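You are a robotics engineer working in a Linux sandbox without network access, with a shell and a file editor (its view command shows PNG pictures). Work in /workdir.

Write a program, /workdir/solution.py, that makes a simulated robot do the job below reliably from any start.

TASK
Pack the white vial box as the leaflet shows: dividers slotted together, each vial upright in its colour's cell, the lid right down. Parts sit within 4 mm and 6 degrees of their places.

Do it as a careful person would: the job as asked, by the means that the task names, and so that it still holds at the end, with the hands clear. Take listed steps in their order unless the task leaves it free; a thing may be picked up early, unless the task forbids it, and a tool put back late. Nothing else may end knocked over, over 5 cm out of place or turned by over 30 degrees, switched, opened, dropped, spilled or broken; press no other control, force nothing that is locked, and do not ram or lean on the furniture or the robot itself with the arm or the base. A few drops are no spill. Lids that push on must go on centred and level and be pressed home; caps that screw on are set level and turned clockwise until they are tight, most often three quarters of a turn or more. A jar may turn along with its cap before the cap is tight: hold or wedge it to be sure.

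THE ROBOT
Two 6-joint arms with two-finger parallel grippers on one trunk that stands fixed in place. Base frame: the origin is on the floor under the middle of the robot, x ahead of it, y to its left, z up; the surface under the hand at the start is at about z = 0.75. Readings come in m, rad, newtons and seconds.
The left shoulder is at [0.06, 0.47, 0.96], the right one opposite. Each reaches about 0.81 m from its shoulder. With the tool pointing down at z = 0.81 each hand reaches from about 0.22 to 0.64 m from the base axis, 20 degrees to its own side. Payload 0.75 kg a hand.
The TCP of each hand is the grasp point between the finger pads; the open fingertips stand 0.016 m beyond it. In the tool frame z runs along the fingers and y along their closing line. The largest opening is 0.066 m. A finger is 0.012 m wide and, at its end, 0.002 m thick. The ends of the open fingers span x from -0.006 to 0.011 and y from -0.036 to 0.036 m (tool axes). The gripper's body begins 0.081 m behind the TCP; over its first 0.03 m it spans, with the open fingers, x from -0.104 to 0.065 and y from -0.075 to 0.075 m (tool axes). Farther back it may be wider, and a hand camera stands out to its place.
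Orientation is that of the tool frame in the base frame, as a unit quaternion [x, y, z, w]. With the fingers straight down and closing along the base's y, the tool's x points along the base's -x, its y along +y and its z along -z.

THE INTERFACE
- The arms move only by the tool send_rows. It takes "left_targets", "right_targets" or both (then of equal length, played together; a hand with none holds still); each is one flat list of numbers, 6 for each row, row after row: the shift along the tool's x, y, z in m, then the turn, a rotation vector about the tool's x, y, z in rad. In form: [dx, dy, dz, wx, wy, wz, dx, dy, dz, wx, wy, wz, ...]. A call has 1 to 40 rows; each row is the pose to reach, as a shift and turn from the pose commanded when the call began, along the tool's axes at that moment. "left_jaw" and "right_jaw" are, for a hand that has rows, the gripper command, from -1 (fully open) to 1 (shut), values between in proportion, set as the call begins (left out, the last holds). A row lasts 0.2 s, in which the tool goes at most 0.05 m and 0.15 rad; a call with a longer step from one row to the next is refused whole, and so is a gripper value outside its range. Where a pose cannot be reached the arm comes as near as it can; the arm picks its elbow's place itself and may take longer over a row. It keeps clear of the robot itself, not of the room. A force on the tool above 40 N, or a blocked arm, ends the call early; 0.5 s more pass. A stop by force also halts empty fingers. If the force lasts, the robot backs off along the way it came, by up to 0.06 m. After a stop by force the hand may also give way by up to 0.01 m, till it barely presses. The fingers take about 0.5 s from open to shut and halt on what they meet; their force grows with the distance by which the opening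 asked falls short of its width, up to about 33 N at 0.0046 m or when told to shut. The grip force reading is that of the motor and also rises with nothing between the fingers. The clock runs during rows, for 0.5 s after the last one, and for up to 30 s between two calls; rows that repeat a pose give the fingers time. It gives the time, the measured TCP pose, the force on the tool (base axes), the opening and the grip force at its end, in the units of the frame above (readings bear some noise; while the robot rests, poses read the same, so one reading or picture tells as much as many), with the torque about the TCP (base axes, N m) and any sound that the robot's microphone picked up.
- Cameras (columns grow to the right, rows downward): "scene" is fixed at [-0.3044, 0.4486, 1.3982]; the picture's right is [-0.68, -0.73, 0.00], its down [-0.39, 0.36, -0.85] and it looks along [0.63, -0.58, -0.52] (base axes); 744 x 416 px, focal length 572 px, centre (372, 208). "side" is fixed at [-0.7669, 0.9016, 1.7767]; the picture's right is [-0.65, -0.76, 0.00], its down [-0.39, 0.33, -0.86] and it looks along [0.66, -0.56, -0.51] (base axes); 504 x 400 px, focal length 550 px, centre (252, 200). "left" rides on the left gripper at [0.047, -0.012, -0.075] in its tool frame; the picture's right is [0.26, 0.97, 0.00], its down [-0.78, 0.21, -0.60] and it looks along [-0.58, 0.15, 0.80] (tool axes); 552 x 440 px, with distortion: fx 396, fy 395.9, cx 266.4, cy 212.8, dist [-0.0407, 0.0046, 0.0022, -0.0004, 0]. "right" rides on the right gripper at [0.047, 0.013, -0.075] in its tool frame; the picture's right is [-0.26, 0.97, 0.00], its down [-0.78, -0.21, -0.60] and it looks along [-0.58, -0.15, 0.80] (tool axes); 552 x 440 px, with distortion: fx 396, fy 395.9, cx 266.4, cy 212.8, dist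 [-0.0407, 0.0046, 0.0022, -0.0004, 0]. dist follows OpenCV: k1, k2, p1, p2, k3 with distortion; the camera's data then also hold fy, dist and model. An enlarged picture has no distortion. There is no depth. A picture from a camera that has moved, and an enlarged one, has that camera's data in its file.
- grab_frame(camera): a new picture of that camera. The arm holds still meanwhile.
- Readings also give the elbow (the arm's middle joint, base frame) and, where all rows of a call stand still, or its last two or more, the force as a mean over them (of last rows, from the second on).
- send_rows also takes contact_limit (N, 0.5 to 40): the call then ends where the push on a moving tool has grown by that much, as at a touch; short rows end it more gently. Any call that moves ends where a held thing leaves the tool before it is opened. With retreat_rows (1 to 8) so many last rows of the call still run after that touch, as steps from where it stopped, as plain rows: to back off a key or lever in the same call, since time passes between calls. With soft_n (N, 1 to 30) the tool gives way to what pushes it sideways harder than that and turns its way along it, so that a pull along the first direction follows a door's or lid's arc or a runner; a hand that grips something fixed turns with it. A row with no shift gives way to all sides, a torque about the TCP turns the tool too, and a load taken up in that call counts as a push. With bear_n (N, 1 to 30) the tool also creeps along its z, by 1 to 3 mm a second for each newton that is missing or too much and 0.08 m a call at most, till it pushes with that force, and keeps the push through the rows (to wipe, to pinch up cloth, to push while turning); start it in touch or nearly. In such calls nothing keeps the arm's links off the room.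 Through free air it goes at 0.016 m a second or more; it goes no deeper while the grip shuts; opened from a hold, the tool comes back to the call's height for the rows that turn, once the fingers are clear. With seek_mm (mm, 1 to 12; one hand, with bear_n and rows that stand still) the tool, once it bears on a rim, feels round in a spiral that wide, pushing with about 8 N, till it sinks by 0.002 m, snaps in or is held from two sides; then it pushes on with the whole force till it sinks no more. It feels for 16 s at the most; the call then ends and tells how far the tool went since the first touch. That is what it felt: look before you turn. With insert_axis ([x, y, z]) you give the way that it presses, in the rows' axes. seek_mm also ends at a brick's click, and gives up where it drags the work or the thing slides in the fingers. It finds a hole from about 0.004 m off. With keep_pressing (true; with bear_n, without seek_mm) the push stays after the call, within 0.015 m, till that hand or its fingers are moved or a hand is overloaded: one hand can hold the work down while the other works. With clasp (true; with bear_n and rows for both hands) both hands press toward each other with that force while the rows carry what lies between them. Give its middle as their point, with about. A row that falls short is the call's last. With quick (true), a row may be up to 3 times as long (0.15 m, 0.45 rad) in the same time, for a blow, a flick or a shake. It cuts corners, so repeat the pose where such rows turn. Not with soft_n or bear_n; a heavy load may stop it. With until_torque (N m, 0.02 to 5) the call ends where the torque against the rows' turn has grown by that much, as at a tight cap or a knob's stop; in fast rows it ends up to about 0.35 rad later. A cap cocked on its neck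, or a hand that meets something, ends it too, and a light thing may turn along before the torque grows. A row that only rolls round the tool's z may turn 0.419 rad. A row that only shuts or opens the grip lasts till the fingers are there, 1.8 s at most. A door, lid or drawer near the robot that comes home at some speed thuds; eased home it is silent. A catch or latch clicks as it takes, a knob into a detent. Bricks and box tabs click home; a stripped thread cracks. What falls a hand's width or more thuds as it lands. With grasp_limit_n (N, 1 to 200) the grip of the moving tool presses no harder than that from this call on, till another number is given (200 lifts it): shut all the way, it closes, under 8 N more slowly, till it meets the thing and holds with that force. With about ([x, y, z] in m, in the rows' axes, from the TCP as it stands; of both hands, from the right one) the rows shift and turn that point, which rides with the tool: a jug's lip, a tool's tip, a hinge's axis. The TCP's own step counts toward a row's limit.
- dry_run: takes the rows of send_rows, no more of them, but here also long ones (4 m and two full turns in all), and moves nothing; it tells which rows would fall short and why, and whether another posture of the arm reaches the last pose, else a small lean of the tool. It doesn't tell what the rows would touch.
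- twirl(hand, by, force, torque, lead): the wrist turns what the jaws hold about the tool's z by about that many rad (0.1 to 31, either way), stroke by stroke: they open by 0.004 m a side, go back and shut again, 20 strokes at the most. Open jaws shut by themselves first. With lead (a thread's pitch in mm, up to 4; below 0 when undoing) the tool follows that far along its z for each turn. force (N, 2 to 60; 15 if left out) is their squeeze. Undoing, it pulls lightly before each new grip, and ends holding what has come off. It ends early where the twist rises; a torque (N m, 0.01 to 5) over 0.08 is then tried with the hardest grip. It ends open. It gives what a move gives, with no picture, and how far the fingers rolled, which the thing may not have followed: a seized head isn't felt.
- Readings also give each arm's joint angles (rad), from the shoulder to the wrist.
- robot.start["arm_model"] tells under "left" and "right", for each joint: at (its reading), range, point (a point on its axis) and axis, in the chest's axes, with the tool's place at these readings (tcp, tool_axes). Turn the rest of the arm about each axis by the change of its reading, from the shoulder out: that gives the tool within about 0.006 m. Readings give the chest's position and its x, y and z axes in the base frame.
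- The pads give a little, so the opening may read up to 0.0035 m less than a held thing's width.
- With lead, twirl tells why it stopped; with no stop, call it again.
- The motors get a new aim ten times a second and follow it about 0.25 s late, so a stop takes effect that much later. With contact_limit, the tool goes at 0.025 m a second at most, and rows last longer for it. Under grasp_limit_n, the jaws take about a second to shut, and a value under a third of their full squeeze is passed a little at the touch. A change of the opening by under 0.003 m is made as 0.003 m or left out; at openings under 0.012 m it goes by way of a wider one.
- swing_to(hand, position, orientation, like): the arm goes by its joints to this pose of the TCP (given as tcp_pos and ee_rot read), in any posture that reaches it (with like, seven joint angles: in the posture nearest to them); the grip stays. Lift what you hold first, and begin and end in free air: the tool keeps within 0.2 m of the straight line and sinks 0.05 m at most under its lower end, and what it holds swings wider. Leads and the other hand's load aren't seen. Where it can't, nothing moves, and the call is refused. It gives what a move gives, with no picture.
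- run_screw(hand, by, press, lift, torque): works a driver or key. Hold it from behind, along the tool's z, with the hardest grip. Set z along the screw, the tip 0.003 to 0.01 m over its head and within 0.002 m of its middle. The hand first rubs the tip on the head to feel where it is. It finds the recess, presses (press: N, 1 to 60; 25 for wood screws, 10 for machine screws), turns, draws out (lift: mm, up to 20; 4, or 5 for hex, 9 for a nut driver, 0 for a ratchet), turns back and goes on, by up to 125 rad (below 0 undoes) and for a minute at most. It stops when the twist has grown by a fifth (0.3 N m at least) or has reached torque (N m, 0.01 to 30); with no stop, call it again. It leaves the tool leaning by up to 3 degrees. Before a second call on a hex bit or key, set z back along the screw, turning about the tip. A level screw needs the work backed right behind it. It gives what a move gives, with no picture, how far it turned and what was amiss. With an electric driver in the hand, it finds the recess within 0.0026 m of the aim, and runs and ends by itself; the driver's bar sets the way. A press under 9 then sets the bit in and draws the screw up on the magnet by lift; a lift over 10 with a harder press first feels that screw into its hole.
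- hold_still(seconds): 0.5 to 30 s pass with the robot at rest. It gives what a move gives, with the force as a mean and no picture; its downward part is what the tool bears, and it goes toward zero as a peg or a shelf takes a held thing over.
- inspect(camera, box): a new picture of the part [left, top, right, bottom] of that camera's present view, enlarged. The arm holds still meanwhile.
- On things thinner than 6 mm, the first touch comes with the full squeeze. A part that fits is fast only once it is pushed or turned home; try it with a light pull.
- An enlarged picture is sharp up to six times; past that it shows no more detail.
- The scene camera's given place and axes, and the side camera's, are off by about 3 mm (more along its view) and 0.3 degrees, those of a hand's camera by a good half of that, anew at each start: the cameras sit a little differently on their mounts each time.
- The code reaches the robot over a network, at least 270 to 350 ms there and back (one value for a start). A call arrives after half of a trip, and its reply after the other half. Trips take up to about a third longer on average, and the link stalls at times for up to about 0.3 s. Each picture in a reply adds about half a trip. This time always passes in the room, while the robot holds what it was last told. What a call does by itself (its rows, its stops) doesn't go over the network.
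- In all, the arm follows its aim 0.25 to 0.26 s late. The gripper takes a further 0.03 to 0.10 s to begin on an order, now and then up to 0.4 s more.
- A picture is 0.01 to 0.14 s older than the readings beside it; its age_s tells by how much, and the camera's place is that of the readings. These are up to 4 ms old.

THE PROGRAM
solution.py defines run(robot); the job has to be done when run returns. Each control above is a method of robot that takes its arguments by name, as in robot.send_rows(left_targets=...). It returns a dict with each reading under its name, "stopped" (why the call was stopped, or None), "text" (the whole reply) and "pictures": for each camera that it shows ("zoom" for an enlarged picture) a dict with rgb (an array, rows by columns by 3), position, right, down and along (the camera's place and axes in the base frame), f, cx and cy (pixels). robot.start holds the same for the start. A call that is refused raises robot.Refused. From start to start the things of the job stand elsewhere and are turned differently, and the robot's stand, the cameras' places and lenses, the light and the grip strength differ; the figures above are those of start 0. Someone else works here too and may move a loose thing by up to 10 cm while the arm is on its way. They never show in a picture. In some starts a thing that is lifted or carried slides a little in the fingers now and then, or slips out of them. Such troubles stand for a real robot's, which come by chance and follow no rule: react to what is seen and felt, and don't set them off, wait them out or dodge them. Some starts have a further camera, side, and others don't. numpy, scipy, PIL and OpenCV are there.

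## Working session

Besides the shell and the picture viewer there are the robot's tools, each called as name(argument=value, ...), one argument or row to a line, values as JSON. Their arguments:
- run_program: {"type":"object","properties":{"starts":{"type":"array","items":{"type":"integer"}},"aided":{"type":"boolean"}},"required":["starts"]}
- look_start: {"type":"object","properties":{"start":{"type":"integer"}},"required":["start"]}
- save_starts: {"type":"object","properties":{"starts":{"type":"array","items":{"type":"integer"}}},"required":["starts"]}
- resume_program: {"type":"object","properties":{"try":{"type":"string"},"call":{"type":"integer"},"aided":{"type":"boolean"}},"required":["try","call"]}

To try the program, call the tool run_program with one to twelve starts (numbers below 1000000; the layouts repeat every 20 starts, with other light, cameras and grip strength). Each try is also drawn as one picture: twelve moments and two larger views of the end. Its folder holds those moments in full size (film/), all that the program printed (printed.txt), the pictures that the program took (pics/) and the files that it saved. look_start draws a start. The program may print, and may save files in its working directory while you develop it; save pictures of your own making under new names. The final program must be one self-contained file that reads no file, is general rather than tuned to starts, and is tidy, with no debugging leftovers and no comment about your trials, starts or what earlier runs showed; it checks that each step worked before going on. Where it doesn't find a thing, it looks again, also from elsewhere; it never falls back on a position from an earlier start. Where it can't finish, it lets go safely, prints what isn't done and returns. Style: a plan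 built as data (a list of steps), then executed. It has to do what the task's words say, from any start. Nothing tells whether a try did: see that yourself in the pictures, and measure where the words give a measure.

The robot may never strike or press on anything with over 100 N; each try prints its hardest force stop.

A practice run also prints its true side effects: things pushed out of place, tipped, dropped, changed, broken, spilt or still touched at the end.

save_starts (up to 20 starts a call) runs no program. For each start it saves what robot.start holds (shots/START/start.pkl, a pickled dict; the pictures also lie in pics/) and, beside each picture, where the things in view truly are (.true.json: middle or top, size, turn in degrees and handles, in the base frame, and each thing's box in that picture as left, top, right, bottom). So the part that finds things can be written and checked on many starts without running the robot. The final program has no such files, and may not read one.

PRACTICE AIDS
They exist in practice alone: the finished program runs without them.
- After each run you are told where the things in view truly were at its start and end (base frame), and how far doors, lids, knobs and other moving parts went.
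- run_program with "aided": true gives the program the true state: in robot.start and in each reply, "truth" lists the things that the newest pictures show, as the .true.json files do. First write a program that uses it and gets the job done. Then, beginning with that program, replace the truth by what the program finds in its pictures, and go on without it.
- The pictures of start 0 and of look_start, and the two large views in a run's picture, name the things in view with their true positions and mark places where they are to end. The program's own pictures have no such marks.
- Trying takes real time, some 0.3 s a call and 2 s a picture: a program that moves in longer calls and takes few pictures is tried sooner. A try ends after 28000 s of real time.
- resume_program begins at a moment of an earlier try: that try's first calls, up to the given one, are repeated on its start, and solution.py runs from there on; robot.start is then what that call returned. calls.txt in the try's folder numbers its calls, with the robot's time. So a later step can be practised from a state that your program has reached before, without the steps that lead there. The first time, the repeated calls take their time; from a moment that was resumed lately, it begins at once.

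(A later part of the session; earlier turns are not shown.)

```bash
cd /workdir && cat src/35_finding.py src/40_arm.py src/45_calibration.py
```

```text
# ---------------------------------------------------------------- first guesses at where things are

HUES = {"red": 0, "yellow": 48, "green": 135, "blue": 220}
LYING_DOUBT = spread(4, 1, (0, 1), 4)


def on_bench(points):
    return (points[..., 0] > 0.17) & (points[..., 0] < 0.62) & (np.abs(points[..., 1]) < 0.6)


def hue_of(colour):
    red, green, blue = np.moveaxis(np.asarray(colour), -1, 0)
    return np.arctan2(np.sqrt(3) * (green - blue), 2 * red - green - blue)


def saturation(colour):
    return (colour.max(-1) - colour.min(-1)) / (colour.max(-1) + 0.12)


def colour_name(colour):
    return min(HUES, key=lambda name: abs(wrap(hue_of(colour) - HUES[name] * DEG)))


def grid_points(frame, pitch, count):
    line = (np.arange(count) - (count - 1) / 2) * pitch
    return apply(frame, np.stack([*np.meshgrid(line, line), np.zeros((count, count))], -1))


def peaks(score, floor, apart):
    """Rows and columns of the local maxima above a floor."""
    return zip(*np.nonzero((score > floor) & (score >= cv2.dilate(score, np.ones((apart, apart), np.uint8)))))


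def sides(view, frame, pitch, size, half):
    """For each point of the frame's plane, how well the sides of a rectangle about it lie on clean edges."""
    tone, clear = (view.flatten(image, frame, pitch, size) for image in (view.tone, view.clear))
    slopes = [cv2.Sobel(tone, -1, 1 - axis, axis, ksize=1) for axis in (0, 1)]
    total, reach = 0, [round(length * MM / pitch) for length in half]
    for axis, stretch in ((0, np.array((0, 1))), (1, np.array((1, 0)))):
        power = cv2.transform(cv2.blur(slopes[axis], 1 + 8 * stretch) ** 2, np.ones((1, 3)) / 3)
        clutter = cv2.transform(cv2.blur(slopes[1 - axis] ** 2, 1 + 8 * stretch), np.ones((1, 3)) / 3)
        strength = np.where(clear > 0.99, power / (power + 6 * clutter + 0.05 ** 2), 0.2).astype(np.float32)
        strength = cv2.dilate(strength, np.ones(1 + 2 * stretch, np.uint8))
        side = np.sqrt(cv2.blur(strength, 1 + 2 * reach[1 - axis] * stretch).clip(0))
        total = total + np.roll(side, reach[axis], 1 - axis) + np.roll(side, -reach[axis], 1 - axis)
    total[:reach[1]] = total[-reach[1]:] = total[:, :reach[0]] = total[:, -reach[0]:] = 0
    return total


def rectangles(view, shape, count, near=None):
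    """Upright poses of the shape at which its level rectangles best meet the picture's edges."""
    pitch, size, yaws = 2 * MM, 280, np.arange(0, 180, 4) * DEG
    middle = view.on_plane(view.size * (0.5, 0.33), TABLE)
    if near is not None:
        size, yaws, middle = max(shape.HALF) + 60, heading(near) + np.arange(-9, 10, 3) * DEG, near[:3, 3]
    found = []
    for yaw in yaws:
        frame = shift(*middle[:2], TABLE) @ turn(z=yaw)
        score = sum(sides(view, frame @ shift(z=z * MM), pitch, size, half) for *half, z in shape.FRAMES)
        for row, column in peaks(score, score.max() * 0.8, 9):
            found.append((score[row, column], frame @ shift(*(np.array([column, row]) - (size - 1) / 2) * pitch)))
    places = [place for _, place in sorted(found, key=lambda item: -item[0]) if on_bench(place[:3, 3])]
    return distinct(places)[:count]


def distinct(places):
    kept = []
    for place in places[:200]:
        if not any(np.linalg.norm((place - other)[:2, 3]) < 8 * MM
                   and abs(wrap(heading(place) - heading(other), np.pi)) < 9 * DEG for other in kept):
            kept.append(place)
    return kept


def caps(view, height=TABLE + 0.08):
    """The colour and place of each cap that shows: a coloured ring round a white disc."""
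    pitch, size = 1 * MM, 700
    frame = shift(*view.on_plane(view.size * (0.5, 0.33), height))
    colour = view.flatten(view.colour * view.clear[..., None], frame, pitch, size)
    vivid = cv2.GaussianBlur(saturation(colour), (0, 0), 1)
    around = np.rint([(7 * np.sin(angle), 7 * np.cos(angle)) for angle in np.arange(10) * np.pi / 5]).astype(int)
    score = np.min([np.roll(vivid, offset, (0, 1)) for offset in around], 0) - vivid
    points = grid_points(frame, pitch, size)
    score = cv2.GaussianBlur(score, (0, 0), 1) * on_bench(points) * (colour.min(2) > 0.45)
    return [(colour_name(colour[tuple((at + around).T % size)].mean(0)), points[at])
            for at in peaks(score, 0.1, 15)]


def lying_vials(view):
    """The colour and pose of each vial that seems to lie on the table: a label and a cap between dark glass."""
    pitch, size, found = 2 * MM, 350, []
    frame = shift(*view.on_plane(view.size * (0.5, 0.33), TABLE + Vial.RADIUS * MM))
    colour = view.flatten(view.colour * view.clear[..., None], frame, pitch, size)
    points, vivid = grid_points(frame, pitch, size), np.ptp(colour, axis=2) > 0.19
    glass = ~vivid & (colour.max(2) < 0.55) & colour.any(2)
    for name, hue in HUES.items():
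        own = vivid & (np.abs(wrap(hue_of(colour) - hue * DEG)) < 24 * DEG)
        parts = ((own, (-15, -8, 0, 7, 13), (-6, 0, 6)), (glass, (-35, -30, -24, 21, 24), (-6, 6)),
                 (own, (35,), (-4, 0, 4)), (~own, (-12, 0, 12), (-18, 18)))
        at = np.argwhere(own & on_bench(points))
        for yaw in np.arange(0, 360, 8) * DEG if len(at) else ():
            shares = []
            for image, xs, ys in parts:
                steps = apply(turn(z=yaw), list(itertools.product(xs, ys, [0])))[:, 1::-1] * MM / pitch
                shares.append(image[tuple((at[:, None] + np.rint(steps).astype(int)).T % size)].mean(0))
            score = shares[0] * np.prod(0.3 + 0.7 * np.array(shares[1:]), axis=0)
            found += [(score[k], name, shift(*points[tuple(at[k])][:2], TABLE) @ turn(z=yaw))
                      for k in np.flatnonzero(score > 0.45)]
    kept = []
    for _, name, place in sorted(found, key=lambda item: -item[0]):
        if all(np.linalg.norm((place - other)[:3, 3]) > 20 * MM for _, other in kept):
            kept.append((name, place))
    return kept


def colours_at(view, body, points):
    """The colours that the view shows at those of a body's points that the fingers leave free."""
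    pixels = view.pixels(apply(body.world(), points))[None]
    return view.sample(view.colour, pixels)[view.sample(view.clear, pixels) * view.inside(pixels) > 0.99]


def label_showing(views, box, side=-1):
    """How much of the orange label the views show on one long side of the box; 1 for a whole one."""
    points = np.array(list(itertools.product(range(-36, 37, 8), (31 * side,), (9, 17, 25)))) * MM
    colours = [colours_at(view, box, points) for view in views
               if apply(inv(box.world()), view.world()[:3, 3])[1] * side > 0.05]
    orange = [(np.abs(hue_of(seen) - 24 * DEG) < 14 * DEG) & (saturation(seen) > 0.4) for seen in colours]
    return sum(part.sum() for part in orange) / len(points)


def print_showing(views, lid):
    """In what share of the views that show it the lid's top is blank at its margin and printed in the middle."""
    margin = np.array([(x, y, LID.TOP) for x in range(-52, 53, 8) for y in (-25, 25)]) * MM
    middle = np.array([(x, y, LID.TOP) for x in range(-34, 35, 1) for y in range(-12, 13, 2)]) * MM
    votes = []
    for view in views:
        blank, inked = (colours_at(view, lid, points).mean(1) for points in (margin, middle))
        if len(blank) > len(margin) / 2 and len(inked):
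            white = np.median(blank)
            votes.append(white > 0.6 and np.percentile(blank, 8) > 0.88 * white
                         and np.percentile(inked, 3) < 0.9 * np.median(inked) and np.median(inked) > 0.9 * white)
    return sum(votes) / max(len(votes), 1)


def matches(shape, view, doubt, count=3, near=None):
    """Bodies of that shape fitted to a view from the likely places; with near, only from those about there."""
    bodies = [Body(shape, guess) for guess in rectangles(view, shape, count, near)]
    for body in bodies:
        fit([view], {body: doubt}, tries=32)
    return bodies


def stands(view):
    """Stands fitted to a view from the poses that put the most caps over holes, each with that count."""
    points = np.array([point for _, point in caps(view)]).reshape(-1, 3)
    guesses = {}
    for (a, b), hole in itertools.product(itertools.combinations(points, 2), STAND.HOLES):
        if abs(np.linalg.norm(b - a) - 0.05) < 0.006:
            place = shift(*a[:2], TABLE) @ turn(z=np.arctan2(*(b - a)[1::-1])) @ shift(*-hole)
            misses = np.linalg.norm(apply(inv(place), points)[:, None, :2] - STAND.HOLES, axis=2).min(1)
            guesses[tuple(np.rint(place[:2, 3] / 0.01))] = (np.clip(1.5 - misses / 0.01, 0, 1).sum(), place)
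    found = [(Body(STAND, place), count) for count, place in sorted(guesses.values(), key=lambda g: -g[0])[:4]]
    for body, _ in found:
        fit([view], {body: spread(4, 10, 3, 3)}, tries=32)
    return found


# ---------------------------------------------------------------- the arms

class Trouble(Exception):
    """A step did not go as it should."""


def about(axis, angle):
    cross = np.array([[0, -axis[2], axis[1]], [axis[2], 0, -axis[0]], [-axis[1], axis[0], 0]])
    return np.eye(3) + np.sin(angle) * cross + (1 - np.cos(angle)) * cross @ cross


def camera_pose(picture):
    return pose(picture["position"], square_up(np.array([picture[k] for k in ("right", "down", "along")]).T))


class Arm:
    """One arm. Poses are true ones; what is read and what is commanded stay inside this class."""

    MOTORS = [0, 1, 3, 4, 5, 6]
    SAG = np.array([0, 0.043, 0.033, 0, 0, 0])                     # rad for each m of lever
    FRICTION = np.array([0.005, 0.012, 0.0065, 0.002, 0.002, 0.004])  # rad that a joint trails its aim
    STRAIGHT, OPEN = 0.195, 0.066

    def __init__(self, robot, side):
        self.robot, self.side = robot, side
        model, chest = robot.start["arm_model"][side], np.array(robot.start["chest position"])
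        self.rest, points, axes, self.limits = (np.array(model[key], float)[self.MOTORS]
                                                for key in ("at", "point", "axis", "range"))
        self.points, self.axes = points + chest, unit(axes)
        self.tool = pose(model["tcp"] + chest, square_up(np.array(model["tool_axes"]).T))
        self.shoulder = self.points[1]
        self.offset, self.joints, self.way, self.synced = np.zeros(6), self.rest, np.zeros(6), False
        self.whim, self.dice = 0, np.random.default_rng(0)    # chance in the choice between ways of working
        self.hand = Body(None, np.eye(4))
        self.take(robot.start)
        self.aim = self.read.copy()
        self.picture = robot.start["pictures"][side]
        self.size = np.array(self.picture["rgb"].shape[1::-1])
        self.mount = self.plain_mount = self.find_mount(inv(self.read) @ camera_pose(self.picture))

    # kinematics

    def forward(self, joints):
        """The tool's pose at these joint angles, and how it moves with each of them."""
        axes, origin, lines, pivots = np.eye(3), np.zeros(3), [], []
        for axis, point, angle in zip(self.axes, self.points, joints - self.rest):
            lines.append(axes @ axis)
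            pivots.append(axes @ point + origin)
            axes = axes @ about(axis, angle)
            origin = pivots[-1] - axes @ point
        tool = pose(origin, axes) @ self.tool
        return tool, np.c_[np.cross(lines, tool[:3, 3] - pivots), lines].T

    def refine(self, goal, joints):
        for _ in range(25):
            tool, jacobian = self.forward(joints)
            miss = np.r_[goal[:3, 3] - tool[:3, 3], tool[:3, :3] @ to_step(inv(tool) @ goal)[3:]]
            if np.abs(miss).max() < 1e-6:
                return joints
            step = np.linalg.solve(jacobian.T @ jacobian + 1e-8 * np.eye(6), jacobian.T @ miss)
            joints = joints + step * min(1, 0.4 / np.abs(step).max())
        return None

    def solve(self, goal, bend=0.3):
        """Joint angles for a pose, with the elbow up and bent by that much at least, or None."""
        wrist, home = goal[:3, 3] - 0.2 * goal[:3, 2] - self.shoulder, self.points[4] - self.shoulder
        if np.linalg.norm(wrist) > 0.606:
            return None
        seed = np.array([self.rest[0], 0.3, 1.4, 0, 1.4, 0])
        seed[0] += self.axes[0, 2] * wrap(np.arctan2(wrist[1], wrist[0]) - np.arctan2(home[1], home[0]))
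        seed[5] = heading(inv(self.forward(seed)[0]) @ goal)
        joints = self.refine(goal, seed)
        if joints is None:
            return None
        joints[5] = wrap(joints[5])
        inside = (joints > self.limits[:, 0] + 0.15).all() and (joints < self.limits[:, 1] - 0.15).all()
        return joints if inside and joints[2] > self.STRAIGHT + bend and joints[4] > 0.3 else None

    def command(self, joints, way):
        """The pose to ask for so that the joints, coming that way, get to these angles."""
        sag = -self.SAG * self.forward(joints)[1][2]
        return self.forward(joints - self.offset - sag + self.FRICTION * way)[0]

    # readings

    def take(self, reply):
        side = self.side
        self.gap, self.push = reply[side + "_finger_gap"], reply[side + "_ft_force"][2]
        self.hand.shape = hand_shape(round(self.gap, 4))
        self.locate(pose(reply[side + "_tcp_pos"], Rotation.from_quat(reply[side + "_ee_rot"]).as_matrix()),
                    np.array(reply[side + "_joint angles"])[self.MOTORS])

    def locate(self, read, near):
        joints = self.refine(read, near)
        self.read, self.joints = read, near if joints is None else joints
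        self.hand.place = self.forward(self.joints + self.offset)[0]

    @property
    def place(self):
        return self.hand.place

    def find_mount(self, given):
        """The camera's place on the hand, by where the fingers show in its picture."""
        picture = self.picture
        lens = np.array([[picture["f"], 0, picture["cx"] - 0.5], [0, picture["fy"], picture["cy"] - 0.5], [0, 0, 1]])
        square = lens.copy()
        square[1, 1] = square[0, 0]
        rgb = cv2.undistort(np.asarray(picture["rgb"]), lens, np.array(picture["dist"]), None, square)
        view = View({**picture, "rgb": rgb}, Body(None, np.eye(4)), given)
        fingers = Body(self.hand.shape, np.eye(4))
        fit([view], {fingers: spread(2, 2.5, 0.15, 0.15)}, tries=100)
        return inv(fingers.place) @ given

    def vantages(self, target):
        """Postures, well above the bench, from which the camera sees a point aslant between the fingers."""
        postures, eye = [], self.mount[:3, 3]
        slants = ((-25, 20), (-25, 32), (-12, 20), (-12, 40), (0, 30), (0, 44), (12, 44))
        for yaw, (pitch, angle), distance in itertools.product(range(0, 360, 30), slants, (0.26, 0.32, 0.38)):
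            sight = eye + distance * unit((-np.tan(angle * DEG), -eye[1] / 0.09, 1))
            goal = shift(*target) @ turn(z=yaw * DEG) @ turn(y=pitch * DEG) @ DOWN @ shift(*-sight)
            if goal[2, 3] > CRUISE and 0.24 < goal[0, 3] < target[0] + 0.04:
                postures.append(self.solve(goal))
        return [joints for joints in postures if joints is not None]

    def pixels(self, points, place):
        """Where points show in the camera's whole picture, with the hand at a place."""
        local = apply(inv(place @ self.mount), points)
        return self.picture["f"] * local[:, :2] / np.maximum(local[:, 2:], 0.02) + (self.picture["cx"], self.picture["cy"])

    def look(self, points=None, margin=12):
        """A picture from the hand's camera once the arm has come to rest, enlarged to the given points."""
        box = np.r_[0, 0, self.size]
        if points is not None and len(points):
            pixels = np.clip(self.pixels(points, self.place), 0, box[2:])
            middle = (pixels.min(0) + pixels.max(0)) / 2
            half = box[2:] / 2 * np.clip(((np.ptp(pixels, axis=0) + 2 * margin) / box[2:]).max(), 1 / 5, 1)
            middle = np.clip(middle, half, box[2:] - half)
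            box = np.r_[middle - half, middle + half]
        self.take(self.robot.hold_still(seconds=0.7))
        picture = self.robot.inspect(camera=self.side, box=[round(float(x)) for x in box])["pictures"]["zoom"]
        view = View(picture, Body(self.hand.shape, self.place), self.mount)
        view.arm, view.joints = self, self.joints
        return view

    def rebase(self, view):
        """Brings the camera's place in an earlier view up to date with the calibration."""
        view.hand.place, view.mount = self.forward(view.joints + self.offset)[0], self.mount
        return view

    # moves

    def ask(self, control, **arguments):
        try:
            return control(**arguments)
        except self.robot.Refused as refusal:
            raise Trouble(f"the {self.side} arm refuses a move: {refusal}") from None

    def send(self, aims, gap=None, **options):
        """Plays commanded poses, one for each row."""
        if gap is not None:
            options[self.side + "_jaw"] = float(np.clip(1 - 2 * gap / self.OPEN, -1, 1))
        for first in range(0, len(aims), 22):
            rows = [to_step(inv(self.aim) @ aim) for aim in aims[first:first + 22]]
            reply = self.ask(self.robot.send_rows, **{self.side + "_targets": np.ravel(rows).tolist()}, **options)
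            self.aim = aims[first:first + 22][-1]
            self.heed(reply)

    def heed(self, reply):
        """Takes the readings. After a move that ended early the commanded pose is only roughly known."""
        self.take(reply)
        if reply["stopped"] or "out of reach" in reply["text"]:
            self.aim = self.read if reply["stopped"] else self.command(self.joints + self.offset, self.way)
            self.synced = False
            raise Trouble(f"the {self.side} arm was stopped: {reply['stopped'] or 'out of reach'}")

    def swing(self, joints):
        """Goes by the joints through free air, which also makes the commanded pose known again."""
        aim = self.command(joints, 0)
        reply = self.ask(self.robot.swing_to, hand=self.side, position=aim[:3, 3].tolist(),
                         orientation=Rotation.from_matrix(aim[:3, :3]).as_quat().tolist(),
                         like=np.insert(joints - self.offset, 2, 0).tolist())
        self.aim, self.way, self.synced = aim, np.zeros(6), True
        self.heed(reply)

    def effort(self, *goals):
        """How awkward it is to work at these poses; infinite where one is out of reach."""
        postures = [self.solve(goal, 0.45) for goal in goals]
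        if any(joints is None for joints in postures):
            return np.inf
        ahead = max(apply(goal, hand_shape(self.OPEN).vertices)[:, 0].max() for goal in goals)
        bend, roll = min(joints[2] for joints in postures) - self.STRAIGHT, postures[0][5]
        return (self.whim * self.dice.random() + 0.15 * abs(roll - self.joints[5]) + 2 * max(abs(roll) - 2.4, 0)
                + 6 * max(0.8 - bend, 0) + 25 * max(ahead - 0.55, 0))

    def move(self, *goals, pace=0.035, gap=None):
        """Straight lines through the goals, with each joint's aim led by what its friction takes."""
        start, joints, aims = self.place, self.joints + self.offset, []
        stuck = joints
        for goal in goals:
            end = self.solve(goal, 0.1)
            if end is None:
                raise Trouble(f"the {self.side} arm does not reach {goal[:3, 3].round(3)}")
            turning = max(np.abs(end - joints).max(), np.linalg.norm(to_step(inv(start) @ goal)[3:]))
            count = int(np.ceil(max(np.linalg.norm((goal - start)[:3, 3]) / pace, turning / min(0.12, 4 * pace), 1)))
            for part in np.arange(1, count + 1) / count:
                between = joints + (end - joints) * part
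                exact = self.refine(pose(start[:3, 3] + (goal - start)[:3, 3] * part,
                                         self.forward(between)[0][:3, :3]), between)
                between = between if exact is None else exact
                moves = np.abs(between - stuck) > 0.001
                self.way, stuck = np.where(moves, np.sign(between - stuck), self.way), np.where(moves, between, stuck)
                aims.append(self.command(between, self.way))
            start, joints = goal, end
        self.send(self.spaced(aims), gap)

    def spaced(self, aims):
        """The same poses, with rows put in where a step is too long."""
        rows = [self.aim]
        for aim in aims:
            last, step = rows[-1], to_step(inv(rows[-1]) @ aim)
            count = int(max(np.linalg.norm(step[:3]) / 0.047, np.linalg.norm(step[3:]) / 0.14)) + 1
            rows += [last @ from_step(step * k / count) for k in range(1, count + 1)]
        return rows[1:]

    def glide(self, goal, point, slack=None):
        """Shifts the aim by what a point of the tool lacks, and tells what it then still lacks.

        The orientation is left alone, which keeps the wrist from wandering. Slack is let out at the end."""
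        way = apply(goal, point) - apply(self.place, point)
        count = int(np.linalg.norm(way) / (4 * MM)) + 1
        aims = [shift(*(way * k / count)) @ self.aim for k in range(1, count + 1)]
        self.send(aims if slack is None else aims + [aims[-1], shift(*slack) @ aims[-1]])
        return apply(goal, point) - apply(self.place, point)

    def held_up(self, goal, point):
        """Whether something under the tool, and not just the joints' friction, keeps it above a pose."""
        return (apply(self.place, point) - apply(goal, point))[2] > 3 * MM and self.push > 5.5

    def settle(self, goal, point, within=0.8 * MM, onward=(0, 0, 0), gap=None):
        """Comes down on a pose with the waist, shoulder and elbow all turning, till a point of the tool is right.

        The waist comes from the side that suits the onward way, and is eased so that it does not creep on."""
        tool, jacobian = self.forward(self.refine(goal, self.joints))
        waist, shoulder, elbow = unit(jacobian[:3, :3].T + np.cross(jacobian[3:, :3].T, -0.2 * tool[:3, 2]))
        waist = waist * np.copysign(1, waist @ onward)
        way = (shoulder + elbow) / -(shoulder + elbow)[2] + 0.4 * waist
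        far, near, close = (shift(*(-back * MM * way)) @ goal for back in (26, 14, 7))
        slack = None if waist @ onward > 0.2 else -2 * MM * waist
        for attempt in range(5):
            self.move(far, near, pace=0.012, gap=gap)
            for last, stage in ((near, close), (close, goal)):
                if self.held_up(last, point):
                    raise Trouble(f"the {self.side} hand meets something on its way down")
                miss = self.glide(stage, point, slack if stage is goal else None)
            askew = np.linalg.norm(to_step(inv(self.place) @ goal)[3:])
            if max(np.linalg.norm(miss[:2]), askew / 20) < within * (1 + 0.3 * attempt):
                return
        raise Trouble(f"the {self.side} hand does not come to rest at its place")

    def grip(self, gap, force=200):
        """Opens or shuts the fingers where the hand stands."""
        self.send([self.aim] * 2, gap, grasp_limit_n=force)


class Calibration:
    """Works out the arms' joint offsets from views of level things that stay where they are."""

    DOUBT = np.array([15, 8, 8, 45, 20, 25, 4, 4, 4]) / 1000    # rad: six joints, then the camera's turn

    def __init__(self, arms):
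        self.arms, self.sightings = list(arms), {}
        self.found = np.zeros((len(self.arms), 9))

    def add(self, view, landmark):
        """Takes up a view in which the landmark may lie some centimetres from where it is expected."""
        guesses = matches(landmark.shape, view, spread(4, 10, 3, 3), 2, landmark.place)
        if guesses and self.sight(view, landmark, max(guesses, key=evidence).place):
            self.solve()

    def sight(self, view, landmark, guess):
        body = Body(landmark.shape, guess)
        fit([view], {body: spread(2, 3, 1, 1)}, tries=32)
        if body.hits.sum() > 0.5 * body.samples.sum() > 25:
            root = np.linalg.inv(np.linalg.cholesky(body.variance + spread(0.2, 0.2, 0.05, 0.05) ** 2))
            self.sightings[view] = landmark, inv(view.world()) @ body.place, root
        return view in self.sightings

    def polish(self):
        """Fits each view again from where the landmark now should be, and drops those that disagree."""
        for view, (landmark, _, _) in list(self.sightings.items()):
            self.sight(view, landmark, landmark.place)
        while self.sightings and max((misses := self.solve()).values()) > 2.5:
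            del self.sightings[max(misses, key=misses.get)]

    def turn_round(self, landmark):
        """Gives a landmark that looks the same from both ends the opposite heading."""
        landmark.place = landmark.place @ turn(z=np.pi)
        for view, (mark, seen, root) in self.sightings.items():
            if mark is landmark:
                self.sightings[view] = mark, seen @ turn(z=np.pi), root * (-1, -1, 1, -1, -1, 1)

    def count(self, arm, landmark):
        return sum(view.arm is arm and sighting[0] is landmark for view, sighting in self.sightings.items())

    def solve(self):
        """Updates the arms and the landmarks, and tells how badly each view still fits."""
        landmarks = list(dict.fromkeys(sighting[0] for sighting in self.sightings.values()))

        def misses(guess):
            self.found = guess[:self.found.size].reshape(self.found.shape)
            for arm, found in zip(self.arms, self.found * self.DOUBT):
                arm.offset, arm.mount = found[:6], turn(*found[6:]) @ arm.plain_mount
            for landmark, (x, y, yaw) in zip(landmarks, guess[self.found.size:].reshape(-1, 3)):
                landmark.place = shift(x, y, TABLE) @ turn(z=yaw)
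            return np.concatenate([self.found.ravel()] + [
                root @ to_step(inv(view.arm.rebase(view).world() @ seen) @ landmark.place)
                for view, (landmark, seen, root) in self.sightings.items()])

        first = np.r_[self.found.ravel(), np.ravel([(*mark.place[:2, 3], heading(mark.place)) for mark in landmarks])]
        left = misses(least_squares(misses, first, x_scale="jac", max_nfev=15).x)[self.found.size:]
        for arm in self.arms:
            arm.locate(arm.read, arm.joints)
        return dict(zip(self.sightings, np.sqrt((left.reshape(-1, 6) ** 2).mean(1))))
```

```bash
cd /workdir && cat src/50_bench.py
```

```text
# ---------------------------------------------------------------- what stands where

SURVEY = (("left", 0.34, 0, 18), ("right", -0.06, -20, 12), ("right", -0.2, 10, 15), ("right", -0.34, 0, 18),
          ("right", -0.45, 20, 15), ("left", 0.06, 20, 16), ("left", 0.15, -20, 12), ("left", 0.24, 0, 15))


def best_of(candidates, least, enough):
    """The best of some scored candidates; the search ends at one that is good enough."""
    best = None
    for score, candidate in candidates:
        if score > least:
            least, best = score, candidate
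        if least > enough:
            break
    return best


def clearance(points, body):
    """How far points lie beside a body."""
    local = apply(inv(levelled(body.world())), points)[..., :2]
    return np.linalg.norm(np.maximum(np.abs(local) - body.shape.span[1, :2], 0), axis=-1)


class Bench:
    """The arms, the things on the bench as they were last seen, and the ways of finding them."""

    def __init__(self, robot):
        self.left, self.right = self.arms = Arm(robot, "left"), Arm(robot, "right")
        self.calibration = Calibration(self.arms)
        self.box = self.stand = self.holder = self.lid = None
        self.dividers, self.vials, self.astray = [], [], []
        self.views, self.surveys = [], 0

    def things(self):
        return [body for body in (self.box, self.stand, self.holder, self.lid, *self.dividers, *self.vials) if body]

    def around(self, body):
        return [other for other in self.things() if np.linalg.norm(other.middle() - body.middle()) < 0.2]

    def on(self, parent):
        return [body for body in self.things() if body.parent is parent]

    def load(self, arm):
        return next(iter(self.on(arm.hand)), None)

    def carrier(self, body):
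        return next((arm for arm in self.arms if body.parent is arm.hand), None)

    # getting about

    def other(self, arm):
        return self.right if arm is self.left else self.left

    def rise(self, arm):
        """Straight up until the hand and its load pass over everything."""
        lowest = min(apply(body.world(), body.shape.vertices)[:, 2].min() for body in (arm.hand, *self.on(arm.hand)))
        if lowest < OVERHEAD - 6 * MM:
            arm.move(shift(z=OVERHEAD - lowest) @ arm.place, pace=0.02)

    def travel(self, arm, goal, gap=None):
        self.withdraw(self.other(arm))
        self.cross(arm, goal, gap)

    def cross(self, arm, goal, gap=None):
        self.rise(arm)
        if not arm.synced:
            arm.swing(arm.joints + arm.offset)
        arm.move(goal, gap=gap)

    def withdraw(self, arm):
        """Takes a hand out of the middle, to its own side."""
        side = np.sign(arm.shoulder[1])
        if arm.place[1, 3] * side < 0.3:
            goals = [shift(0.3, 0.34 * side, CRUISE) @ turn(z=yaw * DEG) @ DOWN for yaw in range(0, 360, 15)]
            self.cross(arm, min(goals, key=arm.effort), None if self.load(arm) else arm.OPEN)

    def view_from(self, arm, joints, points=None, margin=30):
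        """A picture from a posture, or None where the hand is full or cannot get there."""
        if joints is None or self.load(arm):
            return None
        if arm.forward(joints)[0][1, 3] * np.sign(arm.shoulder[1]) < 0.3:
            self.withdraw(self.other(arm))
        self.rise(arm)
        try:
            arm.swing(joints)
        except Trouble:
            return None
        if arm.gap < arm.OPEN - 3 * MM:
            arm.grip(arm.OPEN)
        return arm.look(points, margin)

    def survey(self):
        """Pictures of the whole bench; each further survey takes them from other places."""
        views, near, aside = [], self.surveys % 3, self.surveys % 2
        self.surveys += 1
        for side, y, yaw, pitch in SURVEY:
            arm = getattr(self, side)
            goal = (shift(0.25 + 0.045 * near, y + 0.05 * np.sign(y) * aside, 1.12 - 0.025 * near)
                    @ turn(z=yaw * (1 - 2 * aside) * DEG) @ turn(y=(pitch - 4 * near) * DEG) @ DOWN)
            views.append(self.view_from(arm, arm.solve(goal)))
        return [view for view in views if view]

    def circle(self, arm, body, count, taken, zoom=True):
        """Pictures of a body from postures that differ as much as they can."""
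        postures = arm.vantages(body.middle())
        for _ in range(min(count, len(postures))):
            taken.append(max(postures, key=lambda joints: min(
                np.linalg.norm((joints - other) * (1, 1, 1, 1, 1, 0.4)) for other in taken or [arm.joints])))
            view = self.view_from(arm, taken[-1], body.corners() if zoom else None, 40)
            if view:
                yield view

    def search(self, find, last=None):
        """Tries the pictures at hand, then new ones of the last known place, then a new survey."""
        if self.views and find(self, [view.arm.rebase(view) for view in self.views]):
            return
        if last is not None:
            arm = min(self.arms, key=lambda arm: (bool(self.load(arm)), np.linalg.norm(arm.shoulder - last.middle())))
            if find(self, list(self.circle(arm, last, 3, [], zoom=False))):
                return
        self.views = self.survey()
        if not find(self, self.views):
            raise Trouble(f"{last or 'it'} does not show in the pictures")

    def miss(self, body):
        self.astray.append(body)
        raise Trouble(f"{body} is not where it was")

    def find_astray(self):
        """Looks for the things that have been moved or have got out of the fingers."""
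        finders = {BOX: Bench.find_box, LID: Bench.find_lid, VIAL: Bench.find_vials, LYING: Bench.find_vials}
        while self.astray:
            body, self.views = self.astray[0], []
            self.vials = [vial for vial in self.vials if vial is not body]
            self.search(finders.get(body.shape, Bench.find_holder), body)
            self.astray.remove(body)

    # finding

    def calibrate(self, arm, landmarks):
        """Whether the landmarks, each with a number of views, were seen well enough to calibrate the arm."""
        taken, before = [], dict(self.calibration.sightings)
        for landmark, count in landmarks:
            for view in self.circle(arm, landmark, count, taken):
                self.calibration.add(view, landmark)
        self.calibration.polish()
        if self.calibration.count(arm, landmarks[0][0]) >= landmarks[0][1] - 1:
            return True
        self.calibration.sightings = before
        self.calibration.solve()
        return False

    def calibrate_right(self, views):
        """Finds the box, and calibrates the right arm on it."""
        views = sorted(views, key=lambda view: view.arm is not self.right)
        box = best_of(((evidence(body) + 0.3 * min(1, sum(label_showing([view], body, side) for side in (1, -1))), body)
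                       for view in views for body in matches(BOX, view, spread(4, 10, 3, 3), 2)), 0.52, 0.72)
        if box is None or not self.calibrate(self.right, [(box, 4)]):
            return False
        views = [view.arm.rebase(view) for view in (*self.calibration.sightings, *views) if view.arm is self.right]
        if label_showing(views, box, 1) > label_showing(views, box, -1):
            self.calibration.turn_round(box)
        self.box = box
        return True

    def calibrate_left(self, views):
        """Finds the stand, and calibrates the left arm on it and on the box."""
        stand = best_of(((evidence(body) + 0.08 * count, body) for view in views if view.arm is self.left
                         for body, count in stands(view)), 0.75, np.inf)
        if stand is None or not self.calibrate(self.left, [(stand, 3), (self.box, 1)]):
            return False
        self.stand = stand
        return True

    def find_box(self, views):
        def candidates():
            for view in views:
                for guess in rectangles(view, BOX, 2):
                    box = Body(BOX, guess @ turn(z=np.pi * (np.cos(heading(guess) - heading(self.box.world())) < 0)))
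                    inside = [Body(body.shape, body.place, box) for body in self.on(self.box)]
                    fit(views, {box: spread(3, 0.5, 0.2, 2)}, inside, tries=24)
                    yield evidence(box, *inside), box
        found = best_of(candidates(), 0.48, 0.6)
        if found:
            self.box.place = found.place
        return found

    def find_holder(self, views):
        def candidates():
            for view in sorted(views, key=lambda view: abs(view.world()[1, 3] + 0.3)):
                for guess, flip in itertools.product(rectangles(view, HOLDER, 2), (0, np.pi)):
                    holder = Body(HOLDER, guess @ turn(z=flip))
                    cards = [Body(LONG if half > 20 else SHORT, shift(x * MM, y * MM, HOLDER.TOP * MM), holder)
                             for x, y, half in HOLDER.SEATS]
                    fit(views, {holder: spread(3, 0.5, 0.2, 2)}, cards, tries=16)
                    yield evidence(holder, *sorted(cards, key=evidence)[taken:]), (holder, cards)
        taken = sum(card.parent is not self.holder for card in self.dividers)
        found = best_of(candidates(), 0.47, 0.55)
        if found and self.holder:
            self.holder.place = found[0].place
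        elif found:
            self.holder, self.dividers = found
        return found

    def find_lid(self, views):
        def guesses():
            for height in (BOX.SHOULDER, BOX.SHOULDER + 10, BOX.TOP) if self.lid else ():
                yield self.box.place @ shift(z=height * MM)
            for view in sorted(views, key=lambda view: abs(view.world()[1, 3] + 0.3)):
                yield from (guess @ shift(z=4 * MM) for guess in rectangles(view, LID, 3)
                            if clearance(guess[:3, 3], self.box) > 20 * MM)

        def candidates():
            for lid in (Body(LID, guess) for guess in guesses()):
                fit(views, {lid: spread(3, 3, 4, 2)}, tries=24)
                yield evidence(lid) + 0.3 * print_showing(views, lid), lid
        found = best_of(candidates(), 0.55, 0.8)
        self.lid = found or self.lid
        return found

    def find_vials(self, views):
        """Adds the vials that are not known yet, and tells whether there are two of each colour now."""
        def lying(colour):
            for view in views:
                for vial in (Body(LYING, place, colour=name) for name, place in lying_vials(view) if name == colour):
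                    others = self.around(vial)
                    if not any(hidden(vial.middle()[None], view.world()[:3, 3], body, 3 * MM)[0] for body in others):
                        fit([view], {vial: LYING_DOUBT}, hiding=others, tries=24)
                        yield evidence(vial), vial

        def wanting():
            return [colour for colour in HUES if sum(vial.colour == colour for vial in self.vials) < 2]

        for colour, point in itertools.chain.from_iterable(map(caps, views)):
            if all(np.linalg.norm(vial.middle()[:2] - point[:2]) > 16 * MM for vial in self.vials):
                in_stand = (np.abs(apply(inv(self.stand.place), point)[:2]) < np.array(STAND.HALF) * MM).all()
                self.vials.append(Body(VIAL, shift(*point[:2], TABLE + STAND.FLOOR * MM * in_stand), colour=colour))
        for colour in wanting() * 2:
            if colour in wanting():
                self.vials += filter(None, [best_of(lying(colour), 0.3, 0.5)])
        return not wanting()
```

```bash
cd /workdir && cat src/60_handling.py
```

```text
# ---------------------------------------------------------------- taking things and putting them down

NO_TURN, HALF_TURNS, DIAGONALS, ANY_TURNS = ([turn(z=yaw * DEG) for yaw in yaws]
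                                             for yaws in ((0,), (0, 180), range(45, 360, 90), range(0, 360, 20)))
TIPS, PADS = np.array([(Hand.PAD, 0, Hand.TIP), (Hand.PAD, 0, 10)]) * MM
HELD_FLAT, HELD_ROUND = spread((1, 0.25), 1, (0.5, 3), 0.4), spread((1.5, 0.6), 1.5, (0.7, 3), 0)


def pinch(x, z, tilt=0):
    """The tool's pose on a thing with the fingertips at x and z (mm), leaning about the closing line (degrees)."""
    return shift(x * MM, 0, z * MM) @ turn(y=tilt * DEG) @ DOWN @ shift(*-TIPS)


@dataclasses.dataclass
class Grip:
    """How a kind of thing is held. Lengths are in mm."""

    tools: list          # the tool's poses on it, the best one first
    turns: list          # turns about its axis that leave it the same
    depth: float         # how far the fingers reach down its sides
    width: float
    opening: float
    within: float        # how well the open fingers have to be centred
    force: float
    play: np.ndarray     # how far it may shift and turn between the pads


TILTS = (0, 12, -12, 24, -24)
GRIPS = {LONG: Grip([pinch(-40.5, 39)], HALF_TURNS, 11, 2.1, 14, 1.5, 200, HELD_FLAT),
         SHORT: Grip([pinch(-13.5, 39)], HALF_TURNS, 11, 2.1, 14, 1.5, 200, HELD_FLAT),
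         VIAL: Grip([pinch(0, 68.5, tilt) for tilt in TILTS], ANY_TURNS, 9.5, 20.5, 36, 1.2, 200, HELD_ROUND),
         LYING: Grip([way @ pinch(0, 5, tilt) for tilt in TILTS for way in HALF_TURNS], NO_TURN,
                     17, 22.4, 40, 2, 200, HELD_FLAT),
         LID: Grip([pinch(0, 35, tilt) for tilt in TILTS], HALF_TURNS, 16, 61.8, 66, 0.7, 15, HELD_FLAT),
         BOX: Grip([way @ pinch(x, 41, tilt) for tilt in TILTS for x in (0, 30, -30) for way in HALF_TURNS], NO_TURN,
                   15, 56.2, 66, 1.5, 10, HELD_FLAT)}
ASLANT = turn(z=np.pi) @ pinch(-3, 7.5, -45)    # on a lying vial, from its cap's end


def overhead(place):
    """The pose straight above a thing's place at which it passes over the others."""
    return shift(z=OVERHEAD - place[2, 3]) @ place


def holds(arm, body):
    return -4 < arm.gap / MM - GRIPS[body.shape].width < 2.5


class Handler(Bench):

    # looking closely

    def picture(self, arm, bodies):
        """A picture of what the hand leaves free of the bodies."""
        eye = (arm.place @ arm.mount)[:3, 3]
        points = np.concatenate([body.outline(eye) for body in bodies])
        return arm.look(points[~hidden(points, eye, arm.hand, 2 * MM)], 20)

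    def fit_load(self, view):
        """Finds how the load sits in the fingers; where it has slid far, by a wider search."""
        for body in self.on(view.arm.hand):
            doubt = pivoted(GRIPS[body.shape].play, apply(inv(body.place), PADS))
            guesses = [Body(body.shape, body.place, body.parent) for _ in range(2)]
            for guess, width in zip(guesses, (1, 2.5)):
                fit([view], {guess: doubt * width}, tries=100)
            body.place = guesses[int(evidence(guesses[1]) > evidence(guesses[0]) + 0.05)].place

    def observe(self, arm, body, doubts, seen=()):
        """Fits a thing and the hand's load to a close picture; if need be, to a wide one and a close one again."""
        before = {other: other.place for other in doubts}
        for close in (True, False, True):
            view = self.picture(arm, [body, *self.on(arm.hand)]) if close else arm.look()
            self.fit_load(view)
            fit([view], {other: doubt * (1 if close or other.parent else 2.5) for other, doubt in doubts.items()},
                seen, self.around(body))
            if close and evidence(body) > 0.33 and (body.shape not in (BOX, LID) or weakest(body) > 0.3):
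                return
            while before:
                other, other.place = before.popitem()
        self.miss(body)

    def sight_box(self, arm):
        self.box.place = levelled(self.box.place)
        doubts = {card: spread(0.3, 0.4, 0.5, 2 if card.shape is SHORT else 0.2)
                  for card in self.dividers if card.parent is self.box}
        self.observe(arm, self.box, {self.box: spread(2.5, 1, 0.3, 2), **doubts})

    def sight_vial(self, arm, vial):
        view = arm.look(vial.corners(), 45)
        top = apply(vial.world(), UP * VIAL.HEIGHT * MM)
        found = [point for colour, point in caps(view, top[2])
                 if colour == vial.colour and np.linalg.norm(point - top) < 15 * MM]
        if not found:
            self.miss(vial)
        vial.place = vial.place @ shift(*(found[0] - top) @ vial.world()[:3, :3])
        fit([view], {vial: spread(1.5, 1, 0.7)}, hiding=self.around(vial))

    def sight(self, arm, body):
        """Finds the exact place of a thing under the hand."""
        if body is self.box:
            self.sight_box(arm)
        elif body.shape is VIAL:
            self.sight_vial(arm, body)
        elif body.parent is self.holder:
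            self.holder.place = levelled(self.holder.place)
            doubts = {self.holder: spread(3, 1, 0.3, 1.5), body: spread((2, 0.3), 0.2, (1, 0.2), 0.4)}
            self.observe(arm, body, doubts, self.on(self.holder))
        else:
            self.observe(arm, body, {body: LYING_DOUBT if body.shape is LYING else spread(3, 2, 2, 2)})

    def in_sight(self, arm, goal, body):
        """How many stretches of edge along its x and along its y the box, or a thing in it, would show from a pose."""
        eye, hand = (goal @ arm.mount)[:3, 3], Body(arm.hand.shape if self.load(arm) else hand_shape(arm.OPEN), goal)
        points, along, _ = body.shape.outline(apply(inv(body.world()), eye))
        points, loads = apply(body.world(), points), [Body(load.shape, load.place, hand) for load in self.on(arm.hand)]
        free = (np.abs(arm.pixels(points, goal) - arm.size / 2) < arm.size / 2 - 8).all(1)
        for other in (hand, *loads, *self.on(self.box), self.box):
            free[free] = ~hidden(points[free], eye, other, -0.1 * MM if other is body else 1.5 * MM)
        return (np.abs(along[free, :2]) > 1e-4).sum(0)

    def blindness(self, arm, goal):
        """The cost, like an effort, of how little the camera would see of the box from a pose."""
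        return 15 / (self.in_sight(arm, goal, self.box).min() + 5)

    # choosing how

    def easiest(self, arm, body, place=None, turns=None, tools=None):
        """The least effort with which an arm holds a thing at a place and above it; the turn and tool pose for that."""
        grip, place = GRIPS[body.shape], body.world() if place is None else place
        turns, tools = turns or grip.turns, tools or ([inv(body.place)] if body.parent is arm.hand else grip.tools)
        hand = hand_shape(grip.opening * MM)
        others = np.concatenate([other.outline() for other in self.things()
                                 if body not in chain(other) and not self.carrier(other)])
        others = others[np.linalg.norm(others - place[:3, 3], axis=1) < 0.25]
        best = np.inf, turns[0], tools[0]
        for tool in tools:
            aside = np.linalg.norm(apply(tool, TIPS)[:2] - apply(tools[0], TIPS)[:2])
            cost = 1.8 * np.sqrt(lean(inv(tools[0]) @ tool)) + 5 * aside
            for way in turns if cost < best[0] else ():
                goal = place @ way @ tool
                room = hand.distance(apply(inv(goal), others)) / MM
                cramp = (TRUNK - apply(goal, hand.vertices)[:, ::2]).min(1).max() / MM
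                effort = cost + 0.12 * (max(6 - room, 0) + max(cramp, 0)) if room > -2.5 else np.inf
                if effort < best[0]:
                    effort += arm.effort(overhead(place @ way) @ tool, goal)
                    best = min(best, (effort, way, tool), key=lambda option: option[0])
        return best

    def work_area(self):
        """The least and greatest x between the trunk or the bench's front edge and the clutter at its back."""
        return max(0.205, self.stand.place[0, 3] - 0.195), self.stand.place[0, 3] + 0.1

    def free_points(self, least):
        """The points of the table that have that much room about them, and how much each has."""
        points, (near, far) = grid_points(shift(0.34, 0, TABLE), 12 * MM, 85).reshape(-1, 3), self.work_area()
        points = points[(points[:, 0] > near + least / 2) & (points[:, 0] < far - least / 2)]
        room = np.min([clearance(points, body) for body in self.things() if not self.carrier(body)], axis=0)
        return points[room > least], room[room > least]

    # moving things

    def descend(self, arm, goals, point):
        """Glides through the goals; tells how far it stays above the last, or above one where it is held up."""
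        for goal in goals:
            short = -arm.glide(goal, point)[2]
            if short > 3.5 * MM and not arm.held_up(goal, point):
                short = -arm.glide(goal, point)[2]
            if short > 3.5 * MM:
                break
        return short + goal[2, 3] - goals[-1][2, 3]

    def hover(self, arm, body, tools=None):
        """Brings the open hand over a thing and looks at it; tells the tool's pose for taking it."""
        effort, way, tool = self.easiest(arm, body, tools=tools)
        if effort == np.inf:
            raise Trouble(f"the {arm.side} hand cannot get at {body}")
        body.place = body.place @ way
        goal = body.world() @ tool
        self.travel(arm, goal @ shift(z=(OVERHEAD - apply(goal, TIPS)[2]) / goal[2, 2]), arm.OPEN)
        self.sight(arm, body)
        return tool

    def grasp(self, arm, body, tools=None):
        grip, tool = GRIPS[body.shape], self.hover(arm, body, tools)
        above, halfway, goal = (body.world() @ shift(z=height * MM) @ tool
                                for height in (grip.depth + 3, grip.depth / 2, 0))
        arm.settle(above, TIPS, grip.within * MM, gap=grip.opening * MM)
        if self.descend(arm, [halfway, goal], TIPS) > 3.5 * MM:
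            raise Trouble(f"the fingers came down on {body} or on something beside it")
        arm.grip(0, grip.force)
        if not holds(arm, body):
            raise Trouble(f"the fingers missed {body}")
        offset = to_step(inv(body.world()) @ arm.place @ inv(tool)) * (1, 0, 1, 0, 1, 0)
        body.home = body.parent, body.place
        body.parent, body.place = arm.hand, inv(from_step(offset) @ tool)
        if body.home[0] is self.holder:
            self.holder.place = body.world() @ inv(body.home[1])

    def pick(self, arm, body, tools=None):
        self.grasp(arm, body, tools)
        arm.move(shift(z=25 * MM) @ arm.place, pace=0.006)
        self.rise(arm)
        self.check_hold(arm)

    def check_hold(self, arm):
        if not holds(arm, self.load(arm)):
            raise Trouble(f"{self.load(arm)} has slipped out of the fingers")

    def bring(self, arm, seat, turns, offsets):
        """Carries the load over its seat in the box and looks at both; tells that seat, turned the easiest way."""
        body, options = self.load(arm), []
        for way in turns:
            effort = self.easiest(arm, body, self.box.place @ seat, [way])[0]
            for offset in offsets if effort < np.inf else ():
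                goal = offset @ overhead(self.box.place @ seat @ way) @ inv(body.place)
                if arm.effort(goal) < effort + 1:
                    options.append((effort + self.blindness(arm, goal), way, goal))
        if not options:
            raise Trouble("the box is out of reach")
        _, way, goal = min(options, key=lambda option: option[0])
        self.travel(arm, goal)
        self.check_hold(arm)
        self.sight_box(arm)
        return seat @ way

    def put(self, arm, place, parent=None):
        """Carries the load to a place outside the box, lowers it until it stands and lets go."""
        body = self.load(arm)
        self.travel(arm, overhead(place) @ inv(body.place))
        self.check_hold(arm)
        self.fit_load(self.picture(arm, [body]))
        goal, foot = place @ inv(body.place), body.place[:3, 3]
        for _ in range(5 if parent else 1):
            arm.settle(shift(z=17 * MM) @ goal, foot, (0.6 if parent else 2.5) * MM)
            if self.descend(arm, [shift(z=height * MM) @ goal for height in (9, 3, -1)], foot) < 5 * MM:
                self.release(arm, parent)
                body.place = body.home[1] if parent else levelled(body.place, place[2, 3])
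                return
        raise Trouble(f"{body} came down on something")

    def release(self, arm, parent=None):
        body = self.load(arm)
        self.check_hold(arm)
        body.attach(parent)
        arm.grip(min((GRIPS[body.shape].width + 11) * MM, arm.OPEN))
        arm.move(shift(z=(GRIPS[body.shape].depth + 12) * MM) @ arm.place, pace=0.006)
        self.rise(arm)

    def put_aside(self, arm):
        """Frees a hand: a divider goes back between its rails, anything else on the table."""
        body = self.load(arm)
        if body in self.dividers:
            self.put(arm, self.holder.place @ body.home[1], self.holder)
        elif body:
            self.put_within_reach(arm)

    def put_within_reach(self, arm):
        """Stands the load on the bare table, where the right hand can take it from above."""
        body, (points, room) = self.load(arm), self.free_points(GRIPS[self.load(arm).shape].width * MM + 4 * MM)
        own, right = (np.linalg.norm((points - one.shoulder)[:, :2], axis=1) for one in (arm, self.right))
        cost = (np.maximum(0.05 - room, 0) + np.maximum(own - 0.52, 0) + 2 * np.maximum(right - 0.52, 0)
                + 0.05 * np.linalg.norm(points - (0.28, -0.05, TABLE), axis=1))

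        def spots():
            for k in np.argsort(cost)[:400:4]:
                effort, way, _ = self.easiest(arm, body, shift(*points[k]), ANY_TURNS)
                yield -effort - 20 * (cost[k] - cost.min()), shift(*points[k]) @ way
        spot = best_of(spots(), -np.inf, -1.2)
        if spot is None:
            raise Trouble(f"there is no free place for {body}")
        self.put(arm, spot)

    def free_hands(self):
        """Brings the hands up, and notes what they have lost."""
        for arm in self.arms:
            body = self.load(arm)
            if body and not holds(arm, body):
                body.parent, body.place = body.home if body in self.dividers else (None, levelled(body.world()))
                self.astray.append(body)
            if not self.load(arm) and arm.gap < arm.OPEN - 3 * MM:
                arm.grip(min(arm.gap + 8 * MM, arm.OPEN))
            self.rise(arm)
```

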